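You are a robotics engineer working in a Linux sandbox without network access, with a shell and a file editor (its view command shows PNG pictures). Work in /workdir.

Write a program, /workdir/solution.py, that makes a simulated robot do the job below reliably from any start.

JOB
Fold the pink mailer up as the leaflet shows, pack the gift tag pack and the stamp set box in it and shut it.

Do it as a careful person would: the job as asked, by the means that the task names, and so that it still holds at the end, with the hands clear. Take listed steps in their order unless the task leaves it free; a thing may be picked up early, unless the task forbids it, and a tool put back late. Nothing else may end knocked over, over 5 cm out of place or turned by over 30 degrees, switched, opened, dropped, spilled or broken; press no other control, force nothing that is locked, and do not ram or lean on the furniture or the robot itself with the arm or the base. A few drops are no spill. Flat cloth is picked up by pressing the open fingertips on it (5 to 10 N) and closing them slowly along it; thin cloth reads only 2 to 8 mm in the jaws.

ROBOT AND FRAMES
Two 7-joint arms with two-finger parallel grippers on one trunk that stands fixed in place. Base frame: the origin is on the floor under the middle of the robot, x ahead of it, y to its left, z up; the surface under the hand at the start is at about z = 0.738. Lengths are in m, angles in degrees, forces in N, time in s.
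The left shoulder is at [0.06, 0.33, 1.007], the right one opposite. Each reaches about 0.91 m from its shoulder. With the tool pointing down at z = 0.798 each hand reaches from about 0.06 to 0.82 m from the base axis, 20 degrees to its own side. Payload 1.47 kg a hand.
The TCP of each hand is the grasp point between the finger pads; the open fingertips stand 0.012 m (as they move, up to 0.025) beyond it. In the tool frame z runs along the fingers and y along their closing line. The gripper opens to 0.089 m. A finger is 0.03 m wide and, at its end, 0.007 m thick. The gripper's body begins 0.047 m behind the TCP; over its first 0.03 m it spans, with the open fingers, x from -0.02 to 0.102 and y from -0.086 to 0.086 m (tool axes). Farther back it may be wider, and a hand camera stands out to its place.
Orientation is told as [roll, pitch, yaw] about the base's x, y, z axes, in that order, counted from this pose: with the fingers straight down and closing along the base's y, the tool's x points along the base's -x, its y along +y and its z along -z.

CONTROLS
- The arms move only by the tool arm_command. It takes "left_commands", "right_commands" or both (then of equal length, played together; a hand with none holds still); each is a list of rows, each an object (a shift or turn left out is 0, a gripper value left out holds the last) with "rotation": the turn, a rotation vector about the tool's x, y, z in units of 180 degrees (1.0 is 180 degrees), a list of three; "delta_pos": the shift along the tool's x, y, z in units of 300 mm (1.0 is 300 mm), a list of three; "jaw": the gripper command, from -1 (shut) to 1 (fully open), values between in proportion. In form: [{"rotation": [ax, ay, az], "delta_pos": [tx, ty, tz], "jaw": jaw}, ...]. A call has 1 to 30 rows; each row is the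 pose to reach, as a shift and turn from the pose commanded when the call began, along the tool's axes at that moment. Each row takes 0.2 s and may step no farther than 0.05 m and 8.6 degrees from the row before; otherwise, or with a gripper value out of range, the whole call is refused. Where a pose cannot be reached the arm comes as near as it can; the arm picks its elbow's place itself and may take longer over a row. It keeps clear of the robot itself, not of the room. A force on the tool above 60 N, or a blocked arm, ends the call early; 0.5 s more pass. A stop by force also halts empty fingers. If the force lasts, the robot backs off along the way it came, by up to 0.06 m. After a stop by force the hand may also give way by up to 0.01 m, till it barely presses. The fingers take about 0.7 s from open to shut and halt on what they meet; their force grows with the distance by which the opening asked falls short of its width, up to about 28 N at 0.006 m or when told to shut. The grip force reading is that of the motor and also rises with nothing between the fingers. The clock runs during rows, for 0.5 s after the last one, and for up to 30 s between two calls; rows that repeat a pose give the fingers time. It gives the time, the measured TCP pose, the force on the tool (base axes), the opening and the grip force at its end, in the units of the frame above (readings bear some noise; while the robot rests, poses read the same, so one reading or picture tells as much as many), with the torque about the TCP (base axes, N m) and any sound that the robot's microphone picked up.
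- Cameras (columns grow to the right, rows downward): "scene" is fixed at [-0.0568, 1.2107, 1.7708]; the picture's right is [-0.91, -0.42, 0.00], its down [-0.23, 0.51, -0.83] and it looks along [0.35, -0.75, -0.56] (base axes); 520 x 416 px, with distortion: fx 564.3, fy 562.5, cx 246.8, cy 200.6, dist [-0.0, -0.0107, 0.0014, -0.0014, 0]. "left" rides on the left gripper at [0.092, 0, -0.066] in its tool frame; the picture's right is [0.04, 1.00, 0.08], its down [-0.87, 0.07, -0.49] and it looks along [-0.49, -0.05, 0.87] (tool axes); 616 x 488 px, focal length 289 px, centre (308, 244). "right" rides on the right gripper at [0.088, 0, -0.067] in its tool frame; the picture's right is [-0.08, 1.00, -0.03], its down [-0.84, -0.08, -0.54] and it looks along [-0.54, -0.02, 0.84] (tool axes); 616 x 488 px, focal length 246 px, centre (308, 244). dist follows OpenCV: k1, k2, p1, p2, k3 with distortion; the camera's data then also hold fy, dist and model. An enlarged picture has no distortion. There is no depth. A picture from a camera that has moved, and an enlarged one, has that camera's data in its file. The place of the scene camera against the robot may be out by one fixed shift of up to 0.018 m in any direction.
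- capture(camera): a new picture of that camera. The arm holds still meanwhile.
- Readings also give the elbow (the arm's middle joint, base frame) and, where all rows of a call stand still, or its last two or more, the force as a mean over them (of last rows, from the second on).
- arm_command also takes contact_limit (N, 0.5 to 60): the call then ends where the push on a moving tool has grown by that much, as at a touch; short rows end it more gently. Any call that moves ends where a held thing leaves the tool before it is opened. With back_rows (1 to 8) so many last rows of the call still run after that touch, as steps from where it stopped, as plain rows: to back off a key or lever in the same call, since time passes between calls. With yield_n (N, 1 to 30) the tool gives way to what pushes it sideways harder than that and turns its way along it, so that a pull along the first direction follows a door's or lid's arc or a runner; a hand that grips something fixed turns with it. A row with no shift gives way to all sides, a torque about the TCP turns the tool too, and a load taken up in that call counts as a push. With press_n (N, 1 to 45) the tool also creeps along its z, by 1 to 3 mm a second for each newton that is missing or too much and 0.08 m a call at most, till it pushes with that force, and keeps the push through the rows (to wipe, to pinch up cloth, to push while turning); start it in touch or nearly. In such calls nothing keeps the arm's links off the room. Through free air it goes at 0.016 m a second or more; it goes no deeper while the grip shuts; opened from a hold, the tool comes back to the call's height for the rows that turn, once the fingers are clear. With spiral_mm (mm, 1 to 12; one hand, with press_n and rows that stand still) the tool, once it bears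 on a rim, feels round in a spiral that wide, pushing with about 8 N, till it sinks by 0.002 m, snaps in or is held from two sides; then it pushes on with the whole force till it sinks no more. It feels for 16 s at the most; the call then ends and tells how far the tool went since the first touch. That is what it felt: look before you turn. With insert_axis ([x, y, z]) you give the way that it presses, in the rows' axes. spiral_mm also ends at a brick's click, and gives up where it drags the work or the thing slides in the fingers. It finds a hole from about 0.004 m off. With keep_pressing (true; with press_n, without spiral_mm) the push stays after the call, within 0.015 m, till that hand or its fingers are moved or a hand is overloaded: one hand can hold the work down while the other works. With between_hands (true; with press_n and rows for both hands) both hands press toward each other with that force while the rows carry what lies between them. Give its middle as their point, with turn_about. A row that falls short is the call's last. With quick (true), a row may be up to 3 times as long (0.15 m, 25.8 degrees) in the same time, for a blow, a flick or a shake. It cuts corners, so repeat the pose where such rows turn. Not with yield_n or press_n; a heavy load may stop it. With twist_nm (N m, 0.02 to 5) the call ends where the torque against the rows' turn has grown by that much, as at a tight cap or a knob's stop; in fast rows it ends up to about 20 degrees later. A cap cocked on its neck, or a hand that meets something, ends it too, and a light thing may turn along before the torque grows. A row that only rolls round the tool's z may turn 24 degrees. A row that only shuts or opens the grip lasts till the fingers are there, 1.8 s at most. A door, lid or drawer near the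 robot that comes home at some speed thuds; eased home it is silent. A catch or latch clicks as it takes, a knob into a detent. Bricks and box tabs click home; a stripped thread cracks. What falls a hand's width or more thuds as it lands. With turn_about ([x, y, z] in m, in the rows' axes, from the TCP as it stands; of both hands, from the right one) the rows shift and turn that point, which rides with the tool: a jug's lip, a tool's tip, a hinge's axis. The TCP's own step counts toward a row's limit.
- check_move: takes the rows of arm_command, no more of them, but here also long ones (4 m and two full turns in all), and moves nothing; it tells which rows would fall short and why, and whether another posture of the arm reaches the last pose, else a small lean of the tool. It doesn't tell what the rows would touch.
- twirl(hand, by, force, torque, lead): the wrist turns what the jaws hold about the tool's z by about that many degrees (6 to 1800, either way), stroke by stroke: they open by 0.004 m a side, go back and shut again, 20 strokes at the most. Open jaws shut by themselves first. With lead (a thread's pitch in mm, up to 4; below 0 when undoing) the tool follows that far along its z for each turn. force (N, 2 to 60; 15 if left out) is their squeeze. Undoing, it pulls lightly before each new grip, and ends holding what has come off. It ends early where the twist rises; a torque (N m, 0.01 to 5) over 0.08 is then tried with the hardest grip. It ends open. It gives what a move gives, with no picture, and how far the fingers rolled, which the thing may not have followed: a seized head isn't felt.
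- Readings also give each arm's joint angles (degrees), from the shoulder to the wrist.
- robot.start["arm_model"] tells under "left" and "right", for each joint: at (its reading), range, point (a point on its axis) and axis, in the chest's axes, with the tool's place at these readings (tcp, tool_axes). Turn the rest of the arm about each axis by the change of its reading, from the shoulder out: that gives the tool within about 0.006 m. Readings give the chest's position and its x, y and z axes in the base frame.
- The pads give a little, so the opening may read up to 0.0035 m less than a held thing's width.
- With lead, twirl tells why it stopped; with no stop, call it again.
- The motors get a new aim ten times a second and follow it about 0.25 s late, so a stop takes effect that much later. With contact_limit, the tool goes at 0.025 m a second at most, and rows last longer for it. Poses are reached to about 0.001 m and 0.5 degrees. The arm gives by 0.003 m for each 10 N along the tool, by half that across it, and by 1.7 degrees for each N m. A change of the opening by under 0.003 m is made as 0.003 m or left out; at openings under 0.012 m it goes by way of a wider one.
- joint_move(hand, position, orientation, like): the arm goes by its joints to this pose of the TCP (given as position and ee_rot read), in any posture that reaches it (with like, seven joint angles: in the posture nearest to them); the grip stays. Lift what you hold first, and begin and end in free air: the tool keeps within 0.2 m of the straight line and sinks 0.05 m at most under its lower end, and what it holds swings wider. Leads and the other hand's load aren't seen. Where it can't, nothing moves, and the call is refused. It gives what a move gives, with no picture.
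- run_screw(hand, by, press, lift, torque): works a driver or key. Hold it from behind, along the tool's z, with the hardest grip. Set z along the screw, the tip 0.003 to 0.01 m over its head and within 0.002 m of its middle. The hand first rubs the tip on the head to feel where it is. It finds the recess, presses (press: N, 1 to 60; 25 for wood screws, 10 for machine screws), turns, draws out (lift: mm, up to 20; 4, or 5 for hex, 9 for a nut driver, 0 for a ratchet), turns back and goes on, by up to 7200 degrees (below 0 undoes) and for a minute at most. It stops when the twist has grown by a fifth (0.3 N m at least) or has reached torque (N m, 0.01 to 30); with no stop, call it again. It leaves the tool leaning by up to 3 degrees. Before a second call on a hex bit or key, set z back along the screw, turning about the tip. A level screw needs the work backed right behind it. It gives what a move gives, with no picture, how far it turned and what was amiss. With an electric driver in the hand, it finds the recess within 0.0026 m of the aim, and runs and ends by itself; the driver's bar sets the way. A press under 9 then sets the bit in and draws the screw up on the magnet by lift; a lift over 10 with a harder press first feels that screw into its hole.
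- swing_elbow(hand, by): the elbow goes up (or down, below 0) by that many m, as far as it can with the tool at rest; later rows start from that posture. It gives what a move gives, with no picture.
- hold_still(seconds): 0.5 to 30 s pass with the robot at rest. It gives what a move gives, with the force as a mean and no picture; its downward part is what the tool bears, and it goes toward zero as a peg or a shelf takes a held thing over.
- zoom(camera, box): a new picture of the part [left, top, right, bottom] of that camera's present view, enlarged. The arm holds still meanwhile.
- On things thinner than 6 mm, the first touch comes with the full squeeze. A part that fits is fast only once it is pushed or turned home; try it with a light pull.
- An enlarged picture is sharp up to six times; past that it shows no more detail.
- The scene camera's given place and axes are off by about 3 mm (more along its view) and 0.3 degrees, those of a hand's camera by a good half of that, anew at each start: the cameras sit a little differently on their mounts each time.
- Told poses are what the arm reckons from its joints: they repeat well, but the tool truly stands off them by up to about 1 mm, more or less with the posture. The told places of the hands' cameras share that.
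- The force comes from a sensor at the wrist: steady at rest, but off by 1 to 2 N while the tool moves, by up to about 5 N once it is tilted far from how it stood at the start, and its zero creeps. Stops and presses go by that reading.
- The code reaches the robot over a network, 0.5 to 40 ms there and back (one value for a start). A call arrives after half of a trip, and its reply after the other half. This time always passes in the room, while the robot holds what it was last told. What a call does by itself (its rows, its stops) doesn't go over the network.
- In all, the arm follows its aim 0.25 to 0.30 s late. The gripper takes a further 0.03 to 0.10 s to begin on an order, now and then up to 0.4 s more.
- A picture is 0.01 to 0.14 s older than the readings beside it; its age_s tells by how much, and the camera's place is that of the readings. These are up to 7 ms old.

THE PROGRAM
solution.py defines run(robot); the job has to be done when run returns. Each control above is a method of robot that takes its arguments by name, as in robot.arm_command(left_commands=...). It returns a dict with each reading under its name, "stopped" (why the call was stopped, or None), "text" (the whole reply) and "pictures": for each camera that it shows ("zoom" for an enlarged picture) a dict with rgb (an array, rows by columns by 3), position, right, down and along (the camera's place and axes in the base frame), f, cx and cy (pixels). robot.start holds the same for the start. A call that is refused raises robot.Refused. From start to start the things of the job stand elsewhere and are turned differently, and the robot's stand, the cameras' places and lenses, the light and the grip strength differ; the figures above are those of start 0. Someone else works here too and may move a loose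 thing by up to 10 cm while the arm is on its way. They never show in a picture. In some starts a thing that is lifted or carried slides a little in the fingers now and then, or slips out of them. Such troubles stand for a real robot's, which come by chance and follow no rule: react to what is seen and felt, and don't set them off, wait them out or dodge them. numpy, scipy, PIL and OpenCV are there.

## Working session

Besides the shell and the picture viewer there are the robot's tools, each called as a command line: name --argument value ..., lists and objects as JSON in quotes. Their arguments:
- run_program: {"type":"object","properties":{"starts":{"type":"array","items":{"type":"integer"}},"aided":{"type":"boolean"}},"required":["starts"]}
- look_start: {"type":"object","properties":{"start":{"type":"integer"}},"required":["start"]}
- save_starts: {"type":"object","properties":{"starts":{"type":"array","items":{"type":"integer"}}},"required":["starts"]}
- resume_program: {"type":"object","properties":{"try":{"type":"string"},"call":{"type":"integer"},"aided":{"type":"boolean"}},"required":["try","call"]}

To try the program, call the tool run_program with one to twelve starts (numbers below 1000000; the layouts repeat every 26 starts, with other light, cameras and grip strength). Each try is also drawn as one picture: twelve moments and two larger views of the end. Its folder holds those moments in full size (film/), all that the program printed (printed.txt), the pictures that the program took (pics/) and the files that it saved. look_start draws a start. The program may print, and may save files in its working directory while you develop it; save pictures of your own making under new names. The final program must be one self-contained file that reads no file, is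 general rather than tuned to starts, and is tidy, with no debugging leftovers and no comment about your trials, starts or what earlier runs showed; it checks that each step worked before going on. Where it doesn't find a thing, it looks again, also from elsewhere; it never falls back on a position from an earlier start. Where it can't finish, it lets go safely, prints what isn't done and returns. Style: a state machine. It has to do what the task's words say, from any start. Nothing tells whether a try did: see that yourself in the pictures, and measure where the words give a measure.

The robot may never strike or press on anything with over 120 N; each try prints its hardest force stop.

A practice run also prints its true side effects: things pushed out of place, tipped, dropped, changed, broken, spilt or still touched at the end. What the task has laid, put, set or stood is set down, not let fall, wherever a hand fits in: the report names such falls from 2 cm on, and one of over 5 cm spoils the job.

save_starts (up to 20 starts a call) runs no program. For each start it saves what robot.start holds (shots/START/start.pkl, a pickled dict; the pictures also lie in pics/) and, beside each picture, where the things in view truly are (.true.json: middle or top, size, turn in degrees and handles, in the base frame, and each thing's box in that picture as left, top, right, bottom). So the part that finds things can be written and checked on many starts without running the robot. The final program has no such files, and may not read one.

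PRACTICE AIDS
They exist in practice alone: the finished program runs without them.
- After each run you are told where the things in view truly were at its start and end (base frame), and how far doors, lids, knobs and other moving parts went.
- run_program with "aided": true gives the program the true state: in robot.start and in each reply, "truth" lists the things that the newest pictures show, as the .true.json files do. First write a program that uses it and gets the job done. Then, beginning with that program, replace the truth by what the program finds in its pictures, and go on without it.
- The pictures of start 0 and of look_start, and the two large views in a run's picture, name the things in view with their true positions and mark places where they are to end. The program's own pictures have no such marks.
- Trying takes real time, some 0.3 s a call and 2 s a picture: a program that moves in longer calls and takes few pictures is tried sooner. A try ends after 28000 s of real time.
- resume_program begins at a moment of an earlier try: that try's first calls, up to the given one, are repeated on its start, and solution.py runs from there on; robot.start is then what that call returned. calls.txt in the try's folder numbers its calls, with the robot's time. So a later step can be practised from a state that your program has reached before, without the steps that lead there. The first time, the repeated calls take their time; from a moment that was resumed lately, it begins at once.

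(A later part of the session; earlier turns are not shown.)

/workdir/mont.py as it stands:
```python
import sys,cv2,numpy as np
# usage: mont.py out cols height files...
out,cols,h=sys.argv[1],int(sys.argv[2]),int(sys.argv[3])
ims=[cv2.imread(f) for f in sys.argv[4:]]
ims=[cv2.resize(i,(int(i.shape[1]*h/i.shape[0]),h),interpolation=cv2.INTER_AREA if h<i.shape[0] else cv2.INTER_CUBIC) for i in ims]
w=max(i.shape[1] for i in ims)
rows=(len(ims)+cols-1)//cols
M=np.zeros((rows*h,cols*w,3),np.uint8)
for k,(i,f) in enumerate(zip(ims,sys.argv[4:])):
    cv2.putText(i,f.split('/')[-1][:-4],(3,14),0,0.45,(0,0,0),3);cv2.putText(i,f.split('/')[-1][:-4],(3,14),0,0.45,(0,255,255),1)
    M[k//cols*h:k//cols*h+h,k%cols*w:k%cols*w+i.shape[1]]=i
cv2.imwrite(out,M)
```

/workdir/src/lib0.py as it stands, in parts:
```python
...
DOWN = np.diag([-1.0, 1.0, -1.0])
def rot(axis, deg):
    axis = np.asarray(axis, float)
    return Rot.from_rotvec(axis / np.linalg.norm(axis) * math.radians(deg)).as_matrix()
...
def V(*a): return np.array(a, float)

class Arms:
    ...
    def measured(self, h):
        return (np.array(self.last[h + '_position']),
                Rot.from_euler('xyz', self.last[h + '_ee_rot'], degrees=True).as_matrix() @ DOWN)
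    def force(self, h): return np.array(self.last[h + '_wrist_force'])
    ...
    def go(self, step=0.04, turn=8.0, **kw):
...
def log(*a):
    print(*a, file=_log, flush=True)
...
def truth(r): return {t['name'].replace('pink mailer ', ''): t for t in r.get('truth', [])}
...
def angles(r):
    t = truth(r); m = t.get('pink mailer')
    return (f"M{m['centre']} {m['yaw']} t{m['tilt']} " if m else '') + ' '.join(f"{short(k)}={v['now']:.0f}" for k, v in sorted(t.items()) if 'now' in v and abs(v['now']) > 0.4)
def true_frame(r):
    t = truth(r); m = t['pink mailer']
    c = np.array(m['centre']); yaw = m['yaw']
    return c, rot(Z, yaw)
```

run_program --starts '[2]' --aided true

```text
start 2: the program ran to its end; ended at 11 s after 10 calls; force stops 0; side effects: none; picture: runs/004_start2/film.png
truly, at the start (base frame, m): pink mailer middle [0.619, -0.13, 0.746], turned 112.0 degrees; gift tag pack middle [0.545, 0.209, 0.752], turned 163.0 degrees; pink mailer inside top [0.616, -0.131, 0.747], turned 112.0 degrees; stamp set box middle [0.476, -0.396, 0.753], turned -103.0 degrees; pink mailer left lid wing middle [0.502, -0.285, 0.746], turned to 0.0 degrees (shut 90.0, open 0.0); pink mailer tuck flap middle [0.391, -0.223, 0.746], turned to -0.0 degrees (shut 90.0, open 0.0); pink mailer lid middle [0.464, -0.193, 0.746], turned to -0.0 degrees (shut 90.0, open 0.0); pink mailer right inner wall middle [0.549, 0.043, 0.746], turned to 0.0 degrees (shut 90.0, open 0.0); pink mailer left back ear middle [0.584, -0.262, 0.746], turned to 0.0 degrees (shut 90.0, open 0.0); pink mailer right wall top middle [0.561, 0.012, 0.746], turned to 0.0 degrees (shut 90.0, open 0.0); pink mailer back wall middle [0.541, -0.162, 0.746], turned to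 -0.0 degrees (shut 90.0, open 0.0); pink mailer right back ear middle [0.501, -0.061, 0.746], turned to 0.0 degrees (shut 90.0, open 0.0); pink mailer right outer wall middle [0.574, -0.019, 0.746], turned to -0.0 degrees (shut 90.0, open 0.0); pink mailer right lid wing middle [0.426, -0.101, 0.746], turned to 0.0 degrees (shut 90.0, open 0.0); pink mailer left outer wall middle [0.664, -0.24, 0.746], turned to -0.0 degrees (shut 90.0, open 0.0); pink mailer right front ear middle [0.655, 0.003, 0.746], turned to -0.0 degrees (shut 90.0, open 0.0)
truly, at the end (base frame, m): pink mailer middle [0.619, -0.13, 0.746], turned 112.0 degrees; gift tag pack middle [0.545, 0.209, 0.752], turned 163.0 degrees; pink mailer inside top [0.616, -0.131, 0.747], turned 112.0 degrees; stamp set box middle [0.476, -0.396, 0.753], turned -103.0 degrees; pink mailer right inner wall middle [0.549, 0.043, 0.746], turned to 0.0 degrees (shut 90.0, open 0.0); pink mailer right wall top middle [0.561, 0.012, 0.746], turned to 0.0 degrees (shut 90.0, open 0.0); pink mailer right outer wall middle [0.574, -0.019, 0.746], turned to -0.0 degrees (shut 90.0, open 0.0); pink mailer right front ear middle [0.655, 0.003, 0.746], turned to -0.0 degrees (shut 90.0, open 0.0); pink mailer right back ear middle [0.501, -0.061, 0.746], turned to 0.0 degrees (shut 90.0, open 0.0); glue bottle middle [0.673, 0.374, 0.832], turned -141.0 degrees; pink mailer right lid wing middle [0.426, -0.101, 0.746], turned to 0.0 degrees (shut 90.0, open 0.0); pink mailer left lid wing middle [0.502, -0.285, 0.746], turned to 0.0 degrees (shut 90.0, open 0.0); pink mailer tuck flap middle [0.391, -0.223, 0.746], turned to -0.0 degrees (shut 90.0, open 0.0); pink mailer lid middle [0.464, -0.193, 0.746], turned to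 -0.0 degrees (shut 90.0, open 0.0); plastic cup middle [0.543, 0.444, 0.794], turned 43.0 degrees; pink mailer front wall middle [0.697, -0.098, 0.746], turned to 0.0 degrees (shut 90.0, open 0.0)
truly, parts that move: pink mailer left lid wing turns from 90 (shut) to 0 (open) degrees: 0 at the start, 0 to 0 on the way, 0 at the end; pink mailer tuck flap turns from 90 (shut) to 0 (open) degrees: -0 at the start, -0 to -0 on the way, -0 at the end; pink mailer lid turns from 90 (shut) to 0 (open) degrees: -0 at the start, -0 to -0 on the way, -0 at the end; pink mailer right inner wall turns from 90 (shut) to 0 (open) degrees: 0 at the start, 0 to 0 on the way, 0 at the end; pink mailer left back ear turns from 90 (shut) to 0 (open) degrees: 0 at the start, 0 to 0 on the way, 0 at the end; pink mailer right wall top turns from 90 (shut) to 0 (open) degrees: 0 at the start, 0 to 0 on the way, 0 at the end; pink mailer back wall turns from 90 (shut) to 0 (open) degrees: -0 at the start, -0 to -0 on the way, -0 at the end; pink mailer right back ear turns from 90 (shut) to 0 (open) degrees: 0 at the start, 0 to 0 on the way, 0 at the end
```

```bash
cd /workdir; d=$(ls -d runs/* | tail -1); cat $d/log.txt; python3 mont.py pics/m.png 3 660 $d/[a-f]_*.png
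```

```text
(no output)
```

View /workdir/pics/m.png

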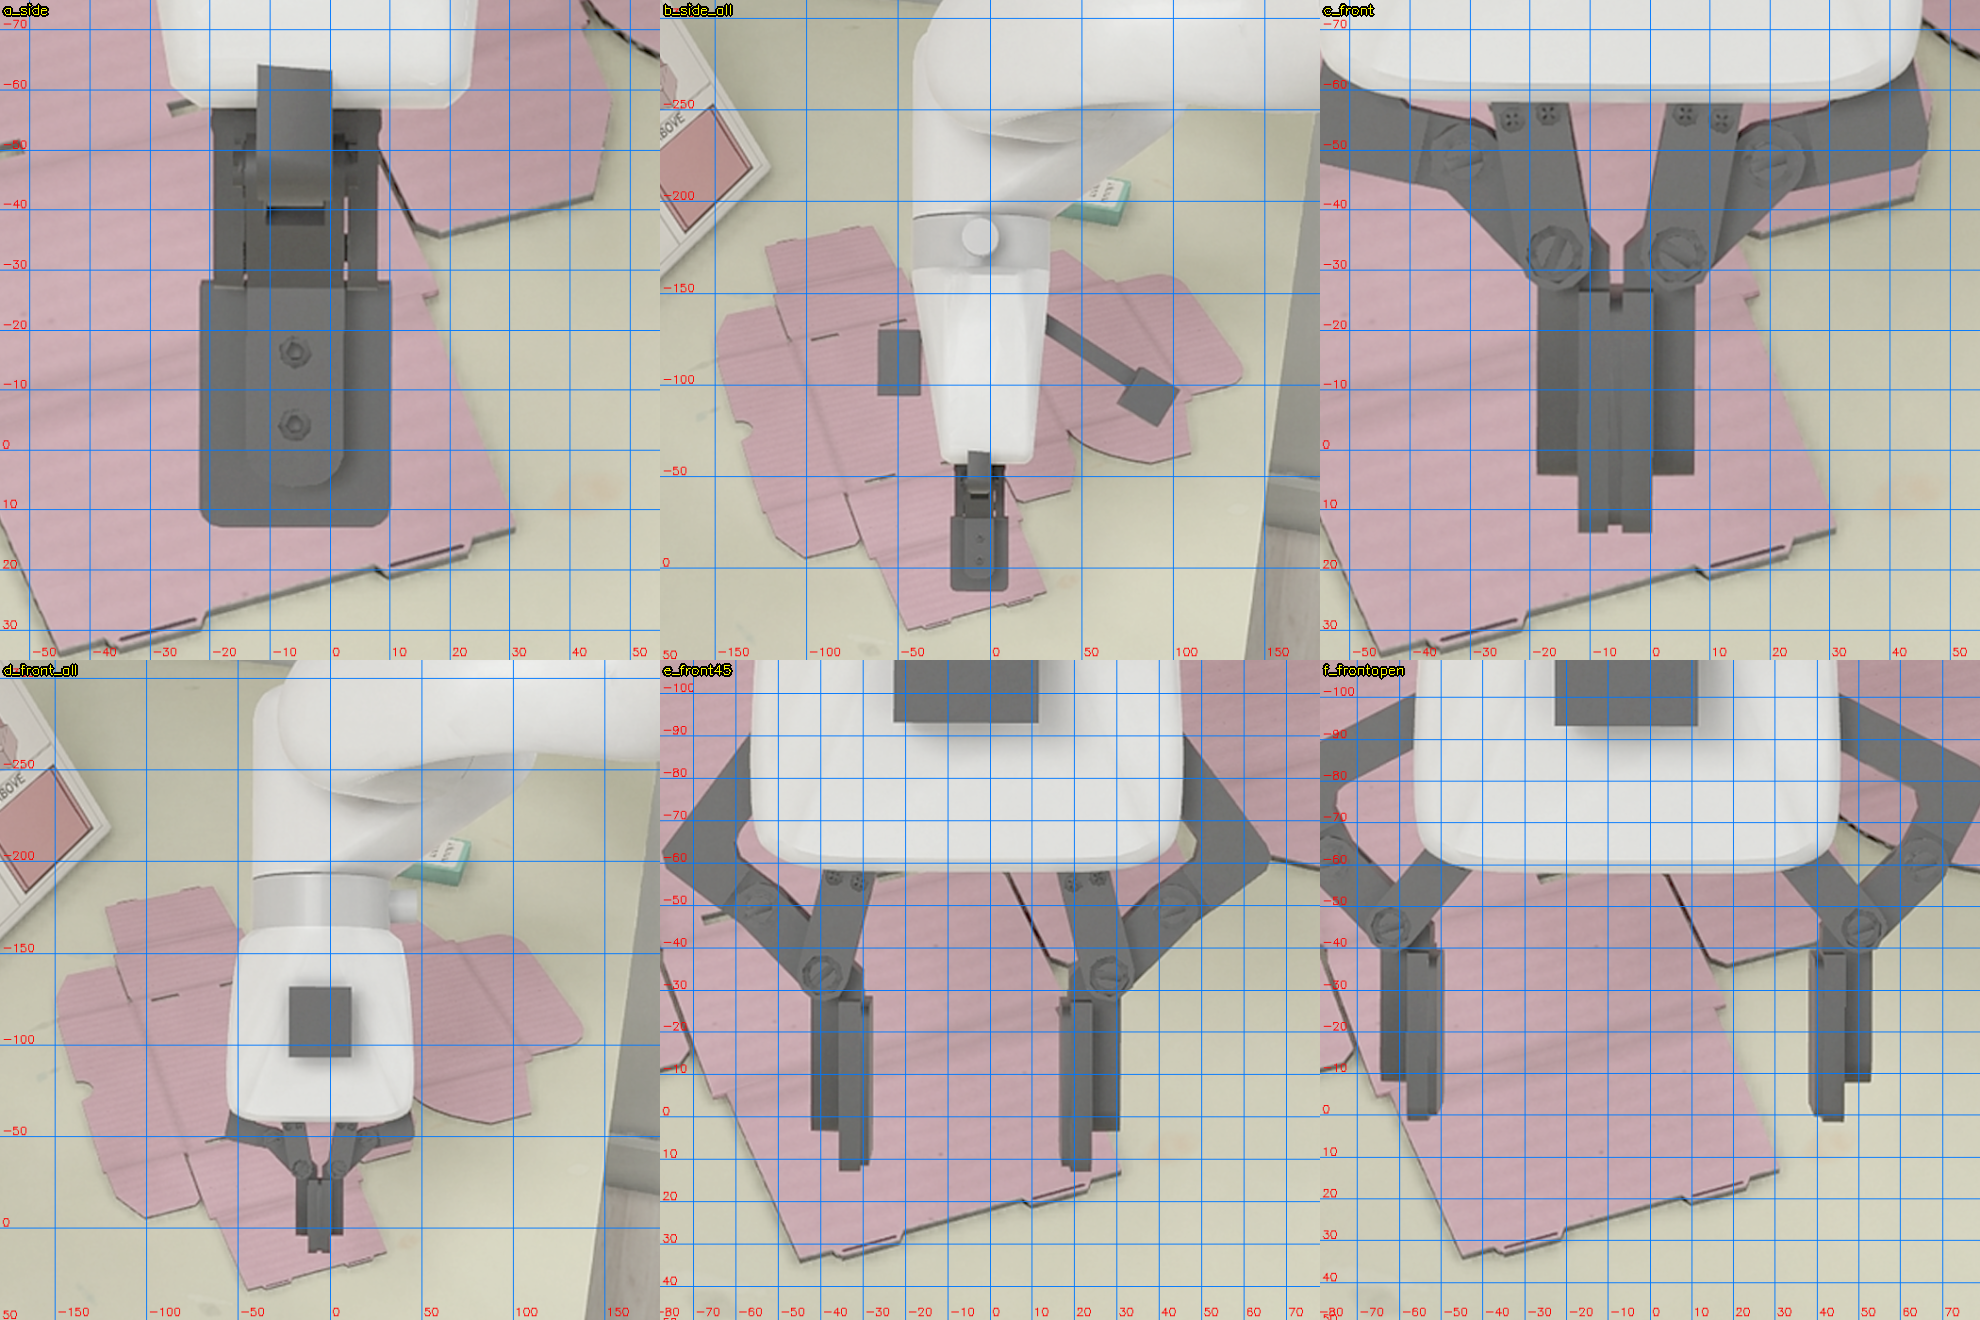

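```bash
cd /workdir
cat >> src/lib0.py <<'EOF'
def tipz(w): return float(np.interp(w, [0, 0.015, 0.03, 0.045, 0.06, 0.075, 0.0888], [0.024, 0.0247, 0.0245, 0.0232, 0.0208, 0.0170, 0.012]))
def pose_at(point, R, tool_pt): return point - R @ np.asarray(tool_pt, float), R
EOF
cat > src/e3.py <<'EOF'
def run(robot):
    A = Arms(robot)
    c, M = true_frame(robot.start)
    def st(tag):
        s = tag + ' t=%.1f ' % A.last['time_s']
        for h in ('left', 'right'):
            s += f" {h[0]} e={np.round(M.T @ (A.measured(h)[0] - A.cmd[h][0]) * 1000, 1)} F={np.round(M.T @ A.force(h), 1)}"
        log(s, angles(A.last))
    def W(u, v, z): return c + M @ V(u, v, z)
    U, Vv = M[:, 0], M[:, 1]
    yaw0 = math.degrees(math.atan2(M[1, 0], M[0, 0])) + 90
    D = lambda a: rot(Z, yaw0 + a) @ DOWN
    A.go(left=[(W(-0.18, 0.0, 0.25), D(0))], right=[(W(0.2, 0.0, 0.25), D(0), 0.0)])
    robot.capture(camera='scene'); log(truth(A.last).keys())
    A.go(left=[(None, D(135)), (None, D(270))], right=[(None, D(-135)), (None, D(-270))], turn=23)
    RR = rot(Vv, 25) @ D(-270)
    hp = V(0.014, 0, 0.0235)
    RL = rot(U, 8) @ D(270)
    s = -np.sign(RL[:, 1] @ Vv)
    lp = V(0, s * 0.0444, 0.012)
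    A.go(left=[pose_at(W(-0.05, -0.122, 0.02), RL, lp)], right=[pose_at(W(0.07, 0, 0.02), RR, hp)]); st('above')
    A.go(right=[pose_at(W(0.07, 0, -0.01), RR, hp)], contact_limit=4); st('r touch')
    log(M.T @ (A.measured('right')[0] + RR @ hp - c))
    A.go(right=[(A.cmd['right'][0] - Z * 0.005, RR)]); st('r press')
    A.go(left=[pose_at(W(-0.05, -0.122, -0.01), RL, lp)], contact_limit=4); st('l touch')
    q = M.T @ (A.measured('left')[0] + RL @ lp - c); log(q)
    z0 = q[2] + 0.0003
    v = -0.120
    while v < -0.108:
        A.go(left=[pose_at(W(-0.05, v, z0), RL, lp)]); st('v %.4f' % v)
        if A.force('left') @ Vv < -4: break
        v += 0.001
    robot.capture(camera='left')
    r = -v - 0.054
    for a in (3, 6, 10, 15, 20, 30, 40, 50):
        A.go(left=[pose_at(W(-0.05, -0.054 - r * math.cos(math.radians(a)), z0 + r * math.sin(math.radians(a))), RL, lp)], step=0.003); st('arc %d' % a)
    robot.capture(camera='left')
    A.go(left=[pose_at(W(-0.05, -0.105, 0.02), RL, lp)], step=0.005); st('back')
    A.go(left=[pose_at(W(-0.05, -0.113, 0.008), RL, lp)], step=0.005); st('back')
    for a in (60, 75, 90, 105, 120, 135):
        hz = 0.03
        vv = -0.054 - (0.060 * math.cos(math.radians(a)) if a < 90 else hz / math.tan(math.radians(a))) - 0.0015
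        A.go(left=[pose_at(W(-0.05, -0.09, 0.02), RL, lp), pose_at(W(-0.05, vv, hz), RL, lp)], step=0.008); st('fold %d' % a)
        A.go(left=[pose_at(W(-0.05, -0.09, 0.025), RL, lp), pose_at(W(-0.05, -0.11, 0.015), RL, lp)], step=0.008); st('release')
    A.last = robot.hold_still(seconds=10); st('wait')
    robot.capture(camera='left')
EOF
cat src/lib0.py src/e3.py > solution.py
```

```text
(no output)
```

run_program --starts '[7]' --aided true

```text
start 7: the program ran to its end; ended at 70 s after 45 calls; force stops 0; side effects: swap box is still touched; picture: runs/005_start7/film.png
truly, at the start (base frame, m): pink mailer middle [0.512, 0.016, 0.751], turned -84.0 degrees; gift tag pack middle [0.59, 0.325, 0.758], turned 155.0 degrees; pink mailer inside top [0.516, 0.016, 0.752], turned -84.0 degrees; stamp set box middle [0.516, -0.27, 0.757], turned 103.0 degrees; pink mailer right front ear middle [0.441, -0.101, 0.751], turned to -0.0 degrees (shut 90.0, open 0.0); pink mailer right inner wall middle [0.531, -0.169, 0.751], turned to 0.0 degrees (shut 90.0, open 0.0); pink mailer right wall top middle [0.528, -0.136, 0.751], turned to 0.0 degrees (shut 90.0, open 0.0); pink mailer left front ear middle [0.418, 0.115, 0.751], turned to -0.0 degrees (shut 90.0, open 0.0); pink mailer left wall top middle [0.497, 0.168, 0.751], turned to 0.0 degrees (shut 90.0, open 0.0); pink mailer left inner wall middle [0.493, 0.201, 0.751], turned to 0.0 degrees (shut 90.0, open 0.0); pink mailer right outer wall middle [0.524, -0.103, 0.751], turned to -0.0 degrees (shut 90.0, open 0.0); pink mailer left outer wall middle [0.5, 0.134, 0.751], turned to -0.0 degrees (shut 90.0, open 0.0); pink mailer left back ear middle [0.584, 0.132, 0.751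], turned to 0.0 degrees (shut 90.0, open 0.0); pink mailer front wall middle [0.428, 0.007, 0.751], turned to 0.0 degrees (shut 90.0, open 0.0); pink mailer right back ear middle [0.606, -0.084, 0.751], turned to 0.0 degrees (shut 90.0, open 0.0); pink mailer back wall middle [0.596, 0.024, 0.751], turned to -0.0 degrees (shut 90.0, open 0.0)
truly, at the end (base frame, m): pink mailer middle [0.518, 0.017, 0.751], turned -85.0 degrees; gift tag pack middle [0.59, 0.325, 0.758], turned 155.0 degrees; pink mailer inside top [0.522, 0.017, 0.752], turned -85.0 degrees; stamp set box middle [0.516, -0.27, 0.757], turned 103.0 degrees; pink mailer front wall middle [0.434, 0.01, 0.751], turned to 0.2 degrees (shut 90.0, open 0.0); pink mailer right outer wall middle [0.528, -0.102, 0.751], turned to 0.0 degrees (shut 90.0, open 0.0); pink mailer left front ear middle [0.426, 0.118, 0.751], turned to 0.0 degrees (shut 90.0, open 0.0); pink mailer right wall top middle [0.531, -0.136, 0.751], turned to -0.0 degrees (shut 90.0, open 0.0); pink mailer right front ear middle [0.444, -0.099, 0.751], turned to 0.0 degrees (shut 90.0, open 0.0); pink mailer right back ear middle [0.61, -0.084, 0.751], turned to 0.0 degrees (shut 90.0, open 0.0); pink mailer left outer wall middle [0.508, 0.135, 0.751], turned to -0.0 degrees (shut 90.0, open 0.0); pink mailer back wall middle [0.602, 0.024, 0.751], turned to -0.0 degrees (shut 90.0, open 0.0); pink mailer right inner wall middle [0.534, -0.169, 0.751], turned to -0.0 degrees (shut 90.0, open 0.0); pink mailer left wall top middle [0.505, 0.169, 0.751], turned to 0.0 degrees (shut 90.0, open 0.0); pink mailer left inner wall middle [0.502, 0.202, 0.751], turned to 0.0 degrees (shut 90.0, open 0.0); pink mailer left back ear middle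 [0.591, 0.132, 0.751], turned to 0.0 degrees (shut 90.0, open 0.0)
truly, parts that move: pink mailer right front ear turns from 90 (shut) to 0 (open) degrees: -0 at the start, -0 to -0 on the way, 0 at the end; pink mailer right inner wall turns from 90 (shut) to 0 (open) degrees: 0 at the start, 0 to 0 on the way, -0 at the end; pink mailer right wall top turns from 90 (shut) to 0 (open) degrees: 0 at the start, 0 to 0 on the way, -0 at the end; pink mailer left front ear turns from 90 (shut) to 0 (open) degrees: -0 at the start, -0 to -0 on the way, 0 at the end; pink mailer left wall top turns from 90 (shut) to 0 (open) degrees: 0 at the start, 0 to 0 on the way, 0 at the end; pink mailer left inner wall turns from 90 (shut) to 0 (open) degrees: 0 at the start, 0 to 0 on the way, 0 at the end; pink mailer right outer wall turns from 90 (shut) to 0 (open) degrees: -0 at the start, -0 to -0 on the way, 0 at the end; pink mailer left outer wall turns from 90 (shut) to 0 (open) degrees: -0 at the start, -0 to -0 on the way, -0 at the end
```

```bash
cd /workdir; d=$(ls -d runs/* | tail -1); cat $d/log.txt; python3 mont.py pics/m.png 2 480 $(ls $d/pics/*.png | tail -3) $d/film/08*
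```

```text
dict_keys(['pink mailer', 'gift tag pack', 'inside', 'stamp set box', 'left inner wall', 'right inner wall', 'left wall top', 'right wall top', 'left outer wall', 'right outer wall', 'left front ear', 'left back ear', 'right back ear', 'right front ear', 'left lid wing', 'right lid wing'])
above t=7.8  l e=[-0.3 -1.  -0.9] F=[0.1 0.1 0.4] r e=[-0.  -0.3 -0.4] F=[0.5 0.3 0.3] M[0.512, 0.016, 0.751] -84.0 t0 
   >> ["stopped in row 1 (right hand): the force on the tool changed by as much as was asked; the commanded pose now lies on the row's line, as far along as the tool got"]
r touch t=9.4  l e=[-0.5 -0.7 -0.5] F=[0.1 0.1 0.1] r e=[0. 0. 0.] F=[0.5 0.3 0.3] M[0.513, 0.016, 0.751] -84.0 t0 
[ 0.0706 -0.0005  0.0018]
r press t=10.2  l e=[-0.5 -0.9 -0.4] F=[0.1 0.2 0.2] r e=[-0.9  1.1  4.8] F=[ 1.6 -2.7  9.8] M[0.514, 0.017, 0.751] -84.0 t0 
   >> ["stopped in row 1 (left hand): the force on the tool changed by as much as was asked; the commanded pose now lies on the row's line, as far along as the tool got"]
l touch t=11.9  l e=[0. 0. 0.] F=[-1.  -0.7  3.2] r e=[-1.   1.   5.1] F=[ 0.8 -0.5  1.7] M[0.514, 0.017, 0.751] -84.0 t0 
[-0.0507 -0.1233 -0.0012]
v -0.1200 t=12.6  l e=[-0.1  1.   0. ] F=[-0.1 -0.1  1. ] r e=[-1.   1.1  5.1] F=[ 0.8 -0.2  1.4] M[0.514, 0.017, 0.751] -84.0 t0 
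v -0.1190 t=13.4  l e=[0.7 0.1 0. ] F=[0.1 0.1 0.2] r e=[-1.   1.1  5.1] F=[ 0.6 -0.2  1.4] M[0.514, 0.017, 0.751] -84.0 t0 
v -0.1180 t=14.1  l e=[0.5 0.3 0.2] F=[0.  0.3 0.1] r e=[-1.   1.1  5.1] F=[ 0.6 -0.2  1.3] M[0.514, 0.017, 0.751] -84.0 t0 
v -0.1170 t=14.9  l e=[0.4 0.5 0.1] F=[0.2 0.1 0.1] r e=[-1.   1.1  5.1] F=[ 0.5 -0.1  1.2] M[0.514, 0.017, 0.751] -84.0 t0 
v -0.1160 t=15.6  l e=[0.2 0.6 0.1] F=[0.  0.3 0.1] r e=[-1.   1.1  5.1] F=[0.6 0.  1.1] M[0.514, 0.017, 0.751] -84.0 t0 
v -0.1150 t=16.4  l e=[-0.   0.4  0. ] F=[0.2 0.2 0.1] r e=[-1.   1.1  5.1] F=[0.7 0.  1.2] M[0.514, 0.017, 0.751] -84.0 t0 
v -0.1140 t=17.1  l e=[-0.   0.5  0.2] F=[ 0.   0.  -0.1] r e=[-1.   1.1  5.1] F=[ 0.7 -0.2  1.3] M[0.514, 0.017, 0.751] -84.0 t0 
v -0.1130 t=17.9  l e=[ 0.7  0.6 -0.2] F=[ 0.2 -0.3  0.1] r e=[-1.   1.1  5.1] F=[0.4 0.2 1.1] M[0.514, 0.017, 0.751] -84.0 t0 
v -0.1120 t=18.6  l e=[0.7 0.6 0.1] F=[-0.3 -0.4  0.4] r e=[-0.9  1.2  5.1] F=[0.6 0.1 1.2] M[0.515, 0.017, 0.751] -84.0 t0 
v -0.1110 t=19.3  l e=[0.4 0.5 0.1] F=[-0.5 -0.8  0.5] r e=[-0.8  1.3  5.1] F=[0.8 0.5 1.2] M[0.515, 0.017, 0.751] -85.0 t0 
v -0.1100 t=20.1  l e=[-0.1  0.2  0.1] F=[-0.5 -0.9  0.4] r e=[-0.8  1.3  5.1] F=[1.1 0.6 1.1] M[0.516, 0.017, 0.751] -85.0 t0 
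v -0.1090 t=20.8  l e=[0.9 0.3 0. ] F=[-0.4 -0.7  0.2] r e=[-0.9  1.2  5.1] F=[1.1 0.5 1.3] M[0.517, 0.017, 0.751] -85.0 t0 
arc 3 t=21.8  l e=[0.5 1.2 0.6] F=[ 0.   0.1 -0.3] r e=[-0.9  1.1  5.1] F=[0.8 0.  1.2] M[0.518, 0.017, 0.751] -85.0 t0 
arc 6 t=22.5  l e=[ 0.6  0.7 -0.1] F=[-0.  -0.1 -0.2] r e=[-0.9  1.1  5.1] F=[0.7 0.  1.3] M[0.518, 0.017, 0.751] -85.0 t0 
arc 10 t=23.5  l e=[0.4 1.  1.1] F=[0.  0.2 0.2] r e=[-0.9  1.1  5.1] F=[ 0.6 -0.4  1.3] M[0.518, 0.017, 0.751] -85.0 t0 
arc 15 t=24.4  l e=[0.2 0.2 0.7] F=[ 0.3  0.6 -0.2] r e=[-0.9  1.1  5.1] F=[0.7 0.  1.4] M[0.518, 0.017, 0.751] -85.0 t0 
arc 20 t=25.4  l e=[-0.2  0.4  0.5] F=[-0.4  0.1  0.1] r e=[-0.9  1.1  5.1] F=[ 0.5 -0.2  1.2] M[0.518, 0.017, 0.751] -85.0 t0 
arc 30 t=26.7  l e=[0.1 0.2 1.2] F=[0.  0.2 0. ] r e=[-0.9  1.1  5.1] F=[ 0.8 -0.2  1.2] M[0.518, 0.017, 0.751] -85.0 t0 
arc 40 t=28.1  l e=[0.6 0.6 0.8] F=[-0.1 -0.4  0. ] r e=[-0.9  1.1  5.1] F=[ 0.7 -0.3  1.4] M[0.518, 0.017, 0.751] -85.0 t0 
arc 50 t=29.4  l e=[0.3 0.4 0.1] F=[-0.6  0.1 -0.2] r e=[-0.9  1.1  5.1] F=[ 0.6 -0.1  1.1] M[0.518, 0.017, 0.751] -85.0 t0 
back t=31.2  l e=[0.3 0.3 0.7] F=[ 0.1 -0.1  0.1] r e=[-0.9  1.2  5.1] F=[0.6 0.1 1.2] M[0.518, 0.017, 0.751] -85.0 t0 
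back t=32.3  l e=[ 0.2  0.  -0.2] F=[-0.2 -0.2 -0.1] r e=[-0.9  1.2  5.1] F=[ 0.7 -0.2  1.5] M[0.518, 0.017, 0.751] -85.0 t0 
fold 60 t=34.0  l e=[0.7 0.6 0.4] F=[-0.5  0.2  0.3] r e=[-0.9  1.1  5.1] F=[ 0.7 -0.2  1.2] M[0.518, 0.017, 0.751] -85.0 t0 
release t=35.4  l e=[-0.   0.1  0.2] F=[-0.1  0.2  0.4] r e=[-0.9  1.2  5.1] F=[0.6 0.1 1. ] M[0.518, 0.017, 0.751] -85.0 t0 
fold 75 t=37.1  l e=[-0.1  0.7  0.8] F=[-0.3 -0.2  0. ] r e=[-0.9  1.2  5.1] F=[0.8 0.1 1. ] M[0.518, 0.017, 0.751] -85.0 t0 
release t=38.9  l e=[0.1 0.2 0.4] F=[-0.3 -0.1 -0.1] r e=[-0.9  1.2  5.1] F=[ 0.7 -0.2  1.1] M[0.518, 0.017, 0.751] -85.0 t0 
fold 90 t=41.0  l e=[ 0.8 -0.2  0.4] F=[-0.  -0.1  0.8] r e=[-0.9  1.2  5.1] F=[ 0.8 -0.1  1.3] M[0.518, 0.017, 0.751] -85.0 t0 
release t=43.2  l e=[0.2 0.7 0.3] F=[-0.1 -0.2  0.3] r e=[-0.9  1.2  5.1] F=[ 0.9 -0.1  1.1] M[0.518, 0.017, 0.751] -85.0 t0 
fold 105 t=45.5  l e=[0.2 0.1 0.4] F=[-0.3  0.1  0.3] r e=[-0.9  1.1  5.1] F=[ 0.9 -0.3  1.4] M[0.518, 0.017, 0.751] -85.0 t0 
release t=47.9  l e=[0.8 0.5 0.5] F=[-0.4  0.3  0.1] r e=[-1.   1.2  5.1] F=[0.5 0.  1. ] M[0.518, 0.017, 0.751] -85.0 t0 
fold 120 t=50.4  l e=[0.5 0.2 0.7] F=[-0.3  0.1  0.2] r e=[-0.9  1.1  5.1] F=[ 0.4 -0.2  1.2] M[0.518, 0.017, 0.751] -85.0 t0 
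release t=53.0  l e=[ 0.2 -0.1  0.3] F=[ 0.2 -0.1  0.1] r e=[-0.9  1.2  5.1] F=[0.8 0.2 1. ] M[0.518, 0.017, 0.751] -85.0 t0 
fold 135 t=56.0  l e=[ 0.3 -0.2  0.8] F=[-0.3 -0.2  0. ] r e=[-0.9  1.1  5.1] F=[ 0.8 -0.1  1.2] M[0.518, 0.017, 0.751] -85.0 t0 
release t=59.0  l e=[0.3 0.  0.4] F=[-0.3  0.4  0.3] r e=[-0.9  1.2  5.1] F=[0.6 0.  1.2] M[0.518, 0.017, 0.751] -85.0 t0 
wait t=69.5  l e=[0.1 0.4 0.4] F=[-0.2  0.2  0.2] r e=[-0.9  1.2  5.1] F=[0.8 0.  0.9] M[0.518, 0.017, 0.751] -85.0 t0 
```

View /workdir/pics/m.png

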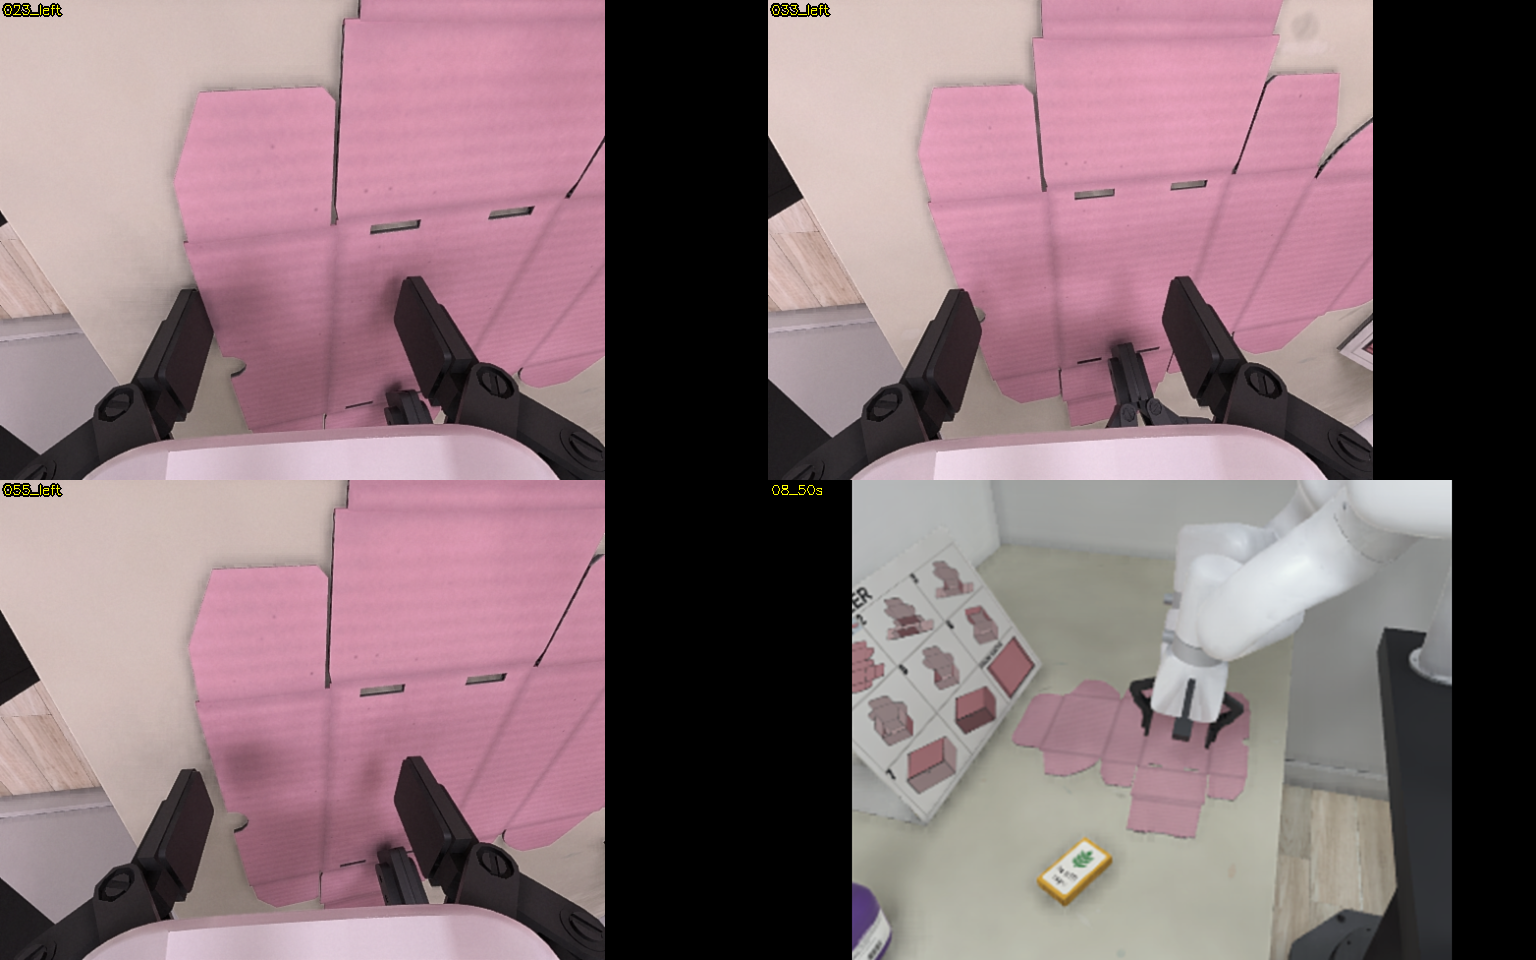

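```bash
cd /workdir; sed -i "s/A.go(right=\[(A.cmd\['right'\]\[0\] - Z \* 0.005, RR)\]); st('r press')/A.go(right=[(None, None)] * 4, press_n=20, keep_pressing=True); st('r press')/; s/v = -0.120/v = -0.116/; s/while v < -0.108/while v < -0.104/" src/e3.py; cat src/lib0.py src/e3.py > solution.py
```

```text
(no output)
```

run_program --starts '[7]' --aided true

```text
start 7: the program ran to its end; ended at 69 s after 45 calls; force stops 0; side effects: swap box is still touched; picture: runs/006_start7/film.png
truly, at the start (base frame, m): pink mailer middle [0.512, 0.016, 0.751], turned -84.0 degrees; gift tag pack middle [0.59, 0.325, 0.758], turned 155.0 degrees; pink mailer inside top [0.516, 0.016, 0.752], turned -84.0 degrees; stamp set box middle [0.516, -0.27, 0.757], turned 103.0 degrees; pink mailer right front ear middle [0.441, -0.101, 0.751], turned to -0.0 degrees (shut 90.0, open 0.0); pink mailer right inner wall middle [0.531, -0.169, 0.751], turned to 0.0 degrees (shut 90.0, open 0.0); pink mailer right wall top middle [0.528, -0.136, 0.751], turned to 0.0 degrees (shut 90.0, open 0.0); pink mailer left front ear middle [0.418, 0.115, 0.751], turned to -0.0 degrees (shut 90.0, open 0.0); pink mailer left wall top middle [0.497, 0.168, 0.751], turned to 0.0 degrees (shut 90.0, open 0.0); pink mailer left inner wall middle [0.493, 0.201, 0.751], turned to 0.0 degrees (shut 90.0, open 0.0); pink mailer right outer wall middle [0.524, -0.103, 0.751], turned to -0.0 degrees (shut 90.0, open 0.0); pink mailer left outer wall middle [0.5, 0.134, 0.751], turned to -0.0 degrees (shut 90.0, open 0.0); pink mailer left back ear middle [0.584, 0.132, 0.751], turned to 0.0 degrees (shut 90.0, open 0.0); pink mailer front wall middle [0.428,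 0.007, 0.751], turned to 0.0 degrees (shut 90.0, open 0.0); pink mailer right back ear middle [0.606, -0.084, 0.751], turned to 0.0 degrees (shut 90.0, open 0.0); pink mailer back wall middle [0.596, 0.024, 0.751], turned to -0.0 degrees (shut 90.0, open 0.0)
truly, at the end (base frame, m): pink mailer middle [0.519, 0.021, 0.751], turned -85.0 degrees; gift tag pack middle [0.59, 0.325, 0.758], turned 155.0 degrees; pink mailer inside top [0.523, 0.021, 0.752], turned -85.0 degrees; stamp set box middle [0.516, -0.27, 0.757], turned 103.0 degrees; pink mailer front wall middle [0.435, 0.014, 0.751], turned to 0.7 degrees (shut 90.0, open 0.0); pink mailer right outer wall middle [0.529, -0.098, 0.751], turned to 0.0 degrees (shut 90.0, open 0.0); pink mailer left front ear middle [0.427, 0.122, 0.751], turned to 0.0 degrees (shut 90.0, open 0.0); pink mailer right wall top middle [0.532, -0.131, 0.751], turned to -0.0 degrees (shut 90.0, open 0.0); pink mailer right front ear middle [0.446, -0.094, 0.751], turned to 0.0 degrees (shut 90.0, open 0.0); pink mailer right back ear middle [0.611, -0.08, 0.751], turned to 0.0 degrees (shut 90.0, open 0.0); pink mailer left outer wall middle [0.509, 0.139, 0.751], turned to -0.0 degrees (shut 90.0, open 0.0); pink mailer back wall middle [0.604, 0.028, 0.751], turned to 0.0 degrees (shut 90.0, open 0.0); pink mailer right inner wall middle [0.535, -0.165, 0.751], turned to -0.0 degrees (shut 90.0, open 0.0); pink mailer left wall top middle [0.506, 0.173, 0.751], turned to 0.0 degrees (shut 90.0, open 0.0); pink mailer left inner wall middle [0.504, 0.206, 0.751], turned to -0.0 degrees (shut 90.0, open 0.0); pink mailer right lid wing middle [0.695, -0.064, 0.751], turned to 0.0 degrees (shut 90.0, open 0.0)
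truly, parts that move: pink mailer right front ear turns from 90 (shut) to 0 (open) degrees: -0 at the start, -0 to -0 on the way, 0 at the end; pink mailer right inner wall turns from 90 (shut) to 0 (open) degrees: 0 at the start, 0 to 0 on the way, -0 at the end; pink mailer right wall top turns from 90 (shut) to 0 (open) degrees: 0 at the start, 0 to 0 on the way, -0 at the end; pink mailer left front ear turns from 90 (shut) to 0 (open) degrees: -0 at the start, -0 to -0 on the way, 0 at the end; pink mailer left wall top turns from 90 (shut) to 0 (open) degrees: 0 at the start, 0 to 0 on the way, 0 at the end; pink mailer left inner wall turns from 90 (shut) to 0 (open) degrees: 0 at the start, 0 to 0 on the way, -0 at the end; pink mailer right outer wall turns from 90 (shut) to 0 (open) degrees: -0 at the start, -0 to -0 on the way, 0 at the end; pink mailer left outer wall turns from 90 (shut) to 0 (open) degrees: -0 at the start, -0 to -0 on the way, -0 at the end
```

```bash
cd /workdir; d=$(ls -d runs/* | tail -1); tail -n +6 $d/log.txt; python3 mont.py pics/m.png 3 400 $(ls $d/pics/*.png | tail -3)
```

```text
r press t=10.8  l e=[-0.3 -1.1 -0.2] F=[0.  0.2 0. ] r e=[0. 0. 0.] F=[ 5.1 -3.8 19.2] M[0.517, 0.019, 0.751] -84.0 t0 
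   >> ["stopped in row 1 (left hand): the force on the tool changed by as much as was asked; the commanded pose now lies on the row's line, as far along as the tool got"]
l touch t=12.5  l e=[0. 0. 0.] F=[-0.1 -0.3  0.6] r e=[-0.1  0.1  0. ] F=[ 5.  -3.4 19.1] M[0.517, 0.019, 0.751] -84.0 t0 
[-0.0499 -0.1234 -0.0009]
v -0.1160 t=13.2  l e=[0.2 0.5 0. ] F=[-0.3 -0.3  0. ] r e=[-0.1  0.1  0. ] F=[ 4.9 -3.7 19.1] M[0.517, 0.019, 0.751] -84.0 t0 
v -0.1150 t=14.0  l e=[-0.4  0.2  0.1] F=[-0.1  0.2  0. ] r e=[-0.1  0.2  0. ] F=[ 5.  -3.5 19. ] M[0.517, 0.02, 0.751] -84.0 t0 
v -0.1140 t=14.7  l e=[-0.4  0.3 -0.2] F=[-0.1  0.3  0.5] r e=[-0.2  0.2  0. ] F=[ 5.1 -3.7 18.8] M[0.517, 0.02, 0.751] -84.0 t0 
v -0.1130 t=15.5  l e=[-0.6  0.4 -0.1] F=[-0.2  0.4  0.3] r e=[-0.2  0.2  0. ] F=[ 5.  -3.2 19.1] M[0.517, 0.02, 0.751] -84.0 t0 
v -0.1120 t=16.2  l e=[-0.7  0.1  0.1] F=[0.  0.1 0.1] r e=[-0.2  0.2  0. ] F=[ 5.1 -3.4 18.9] M[0.517, 0.02, 0.751] -84.0 t0 
v -0.1110 t=17.0  l e=[ 0.2 -0.2  0. ] F=[-0.3  0.4  0.2] r e=[-0.2  0.2  0. ] F=[ 4.9 -3.3 18.8] M[0.517, 0.02, 0.751] -84.0 t0 
v -0.1100 t=17.7  l e=[0.1 0.5 0.6] F=[ 0.1 -0.   0. ] r e=[-0.2  0.2  0. ] F=[ 4.8 -3.3 18.9] M[0.517, 0.02, 0.751] -84.0 t0 
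v -0.1090 t=18.6  l e=[-0.3 -0.  -0.1] F=[-0.3 -1.2  0.3] r e=[-0.4  0.3  0. ] F=[ 4.7 -3.1 18.6] M[0.517, 0.02, 0.751] -84.0 t0 
v -0.1080 t=19.3  l e=[-0.7 -0.6 -0.1] F=[-0.3 -1.6  0. ] r e=[-0.4  0.5  0. ] F=[ 4.3 -2.7 18.5] M[0.517, 0.02, 0.751] -84.0 t0 
v -0.1070 t=20.1  l e=[-0.6 -0.8 -0.2] F=[-1.9 -2.9  0.1] r e=[-0.7  0.8  0.2] F=[ 4.9 -2.5 19.4] M[0.518, 0.02, 0.751] -85.0 t0 
v -0.1060 t=20.8  l e=[-0.7 -1.4 -0.3] F=[-2.3 -3.9  1.4] r e=[-0.8  1.   0.2] F=[ 4.6 -2.  19.7] M[0.518, 0.02, 0.751] -85.0 t0 
v -0.1050 t=21.6  l e=[-1.1 -1.4 -0.3] F=[-2.8 -4.8  1.8] r e=[-0.9  1.3  0.2] F=[ 4.5 -1.4 19.4] M[0.519, 0.02, 0.751] -85.0 t0 
arc 3 t=22.3  l e=[-1.2 -1.2 -0.8] F=[-2.1 -3.4 -0.9] r e=[-0.8  1.6  0.2] F=[ 4.1 -0.9 19.2] M[0.519, 0.02, 0.751] -85.0 t0 fw=2
arc 6 t=23.1  l e=[-1.4 -1.1 -1.3] F=[-2.1 -3.1 -0.9] r e=[-0.8  1.7  0.2] F=[ 4.1 -0.9 18.8] M[0.519, 0.02, 0.751] -85.0 t0 fw=4
arc 10 t=24.0  l e=[-0.3  0.6  0. ] F=[-0.3  0.2  0.3] r e=[-0.9  1.8  0.2] F=[ 4.  -0.4 18.7] M[0.519, 0.02, 0.751] -85.0 t0 fw=1
arc 15 t=25.0  l e=[-0.2  0.2  0. ] F=[0.1 0.4 0.4] r e=[-0.9  1.8  0.2] F=[ 3.8 -0.7 19.1] M[0.519, 0.02, 0.751] -85.0 t0 fw=1
arc 20 t=25.9  l e=[-0.6  0.5 -0. ] F=[-0.2  0.2 -0.1] r e=[-0.9  1.8  0.2] F=[ 4.  -0.4 19. ] M[0.519, 0.02, 0.751] -85.0 t0 fw=1
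arc 30 t=27.1  l e=[-0.5  0.9  0.3] F=[-0.1  0.1  0. ] r e=[-1.   1.8  0.2] F=[ 4.1 -0.3 18.7] M[0.519, 0.021, 0.751] -85.0 t0 fw=1
arc 40 t=28.2  l e=[-0.4  1.1  0.7] F=[ 0.2 -0.3  0.3] r e=[-1.   1.8  0.2] F=[ 4.  -0.5 19. ] M[0.519, 0.021, 0.751] -85.0 t0 fw=1
arc 50 t=29.4  l e=[-1.   0.7  0.5] F=[-0.4 -0.1  0. ] r e=[-1.   1.8  0.2] F=[ 4.  -0.6 19.1] M[0.519, 0.021, 0.751] -85.0 t0 fw=1
back t=31.1  l e=[-0.3  0.1  0.3] F=[-0.  -0.1  0. ] r e=[-1.   1.8  0.2] F=[ 3.9 -0.4 19. ] M[0.519, 0.021, 0.751] -85.0 t0 fw=1
back t=32.3  l e=[0.  0.6 0.3] F=[-0.4  0.   0.1] r e=[-1.   1.8  0.2] F=[ 3.8 -0.7 19.1] M[0.519, 0.021, 0.751] -85.0 t0 fw=1
fold 60 t=34.0  l e=[0.1 1.1 0.5] F=[-0.3  0.4  0.2] r e=[-1.   1.8  0.1] F=[ 4.3 -1.1 20.6] M[0.519, 0.021, 0.751] -85.0 t0 fw=1
release t=35.4  l e=[-0.8  0.6  0.4] F=[-0.3  0.4  0.2] r e=[-1.   1.8  0.1] F=[ 4.4 -1.1 20.8] M[0.519, 0.021, 0.751] -85.0 t0 fw=1
fold 75 t=37.1  l e=[-0.6  0.3  0.5] F=[-0.4  0.1 -0.1] r e=[-1.1  1.8  0.1] F=[ 4.5 -1.4 20.8] M[0.519, 0.021, 0.751] -85.0 t0 fw=1
release t=38.8  l e=[-0.5  0.3 -0.1] F=[-0.1  0.1  0. ] r e=[-1.1  1.8  0.2] F=[ 4.3 -1.1 20.7] M[0.519, 0.021, 0.751] -85.0 t0 fw=1
fold 90 t=41.0  l e=[-0.7  0.7  0.4] F=[-0.5  0.2  0.6] r e=[-1.1  1.8  0.1] F=[ 4.3 -1.3 21. ] M[0.519, 0.021, 0.751] -85.0 t0 fw=1
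release t=43.1  l e=[-0.7  0.   0.5] F=[-0.3  0.2  0.3] r e=[-1.1  1.8  0.1] F=[ 4.3 -1.1 20.8] M[0.519, 0.021, 0.751] -85.0 t0 fw=1
fold 105 t=45.5  l e=[-0.8  0.5  0.5] F=[-0.2  0.1  0.1] r e=[-1.1  1.8  0.2] F=[ 4.3 -1.2 20.7] M[0.519, 0.021, 0.751] -85.0 t0 fw=1
release t=47.8  l e=[-0.4  0.6  0.6] F=[0.  0.2 0.1] r e=[-1.2  1.8  0.2] F=[ 4.1 -0.9 20.4] M[0.519, 0.021, 0.751] -85.0 t0 fw=1
fold 120 t=50.4  l e=[-0.2  0.2  0.5] F=[-0.1  0.1  0.3] r e=[-1.2  1.8  0.2] F=[ 4.2 -1.3 20.9] M[0.519, 0.021, 0.751] -85.0 t0 fw=1
release t=52.9  l e=[-0.3  0.1  0.4] F=[ 0.1 -0.1  0.2] r e=[-1.2  1.9  0.1] F=[ 4.1 -1.3 20.8] M[0.519, 0.021, 0.751] -85.0 t0 fw=1
fold 135 t=55.9  l e=[-0.3  0.7  0.4] F=[-0.2 -0.2  0.2] r e=[-1.3  1.8  0.2] F=[ 3.9 -1.  21. ] M[0.519, 0.021, 0.751] -85.0 t0 fw=1
release t=58.8  l e=[-0.2 -0.   0.3] F=[-0.1  0.3  0.6] r e=[-1.3  1.9  0.1] F=[ 3.9 -1.1 20.6] M[0.519, 0.021, 0.751] -85.0 t0 fw=1
wait t=69.3  l e=[-0.1  0.3  0.5] F=[0.  0.3 0.6] r e=[-1.4  1.9  0.2] F=[ 3.6 -0.7 20.4] M[0.519, 0.021, 0.751] -85.0 t0 fw=1
```

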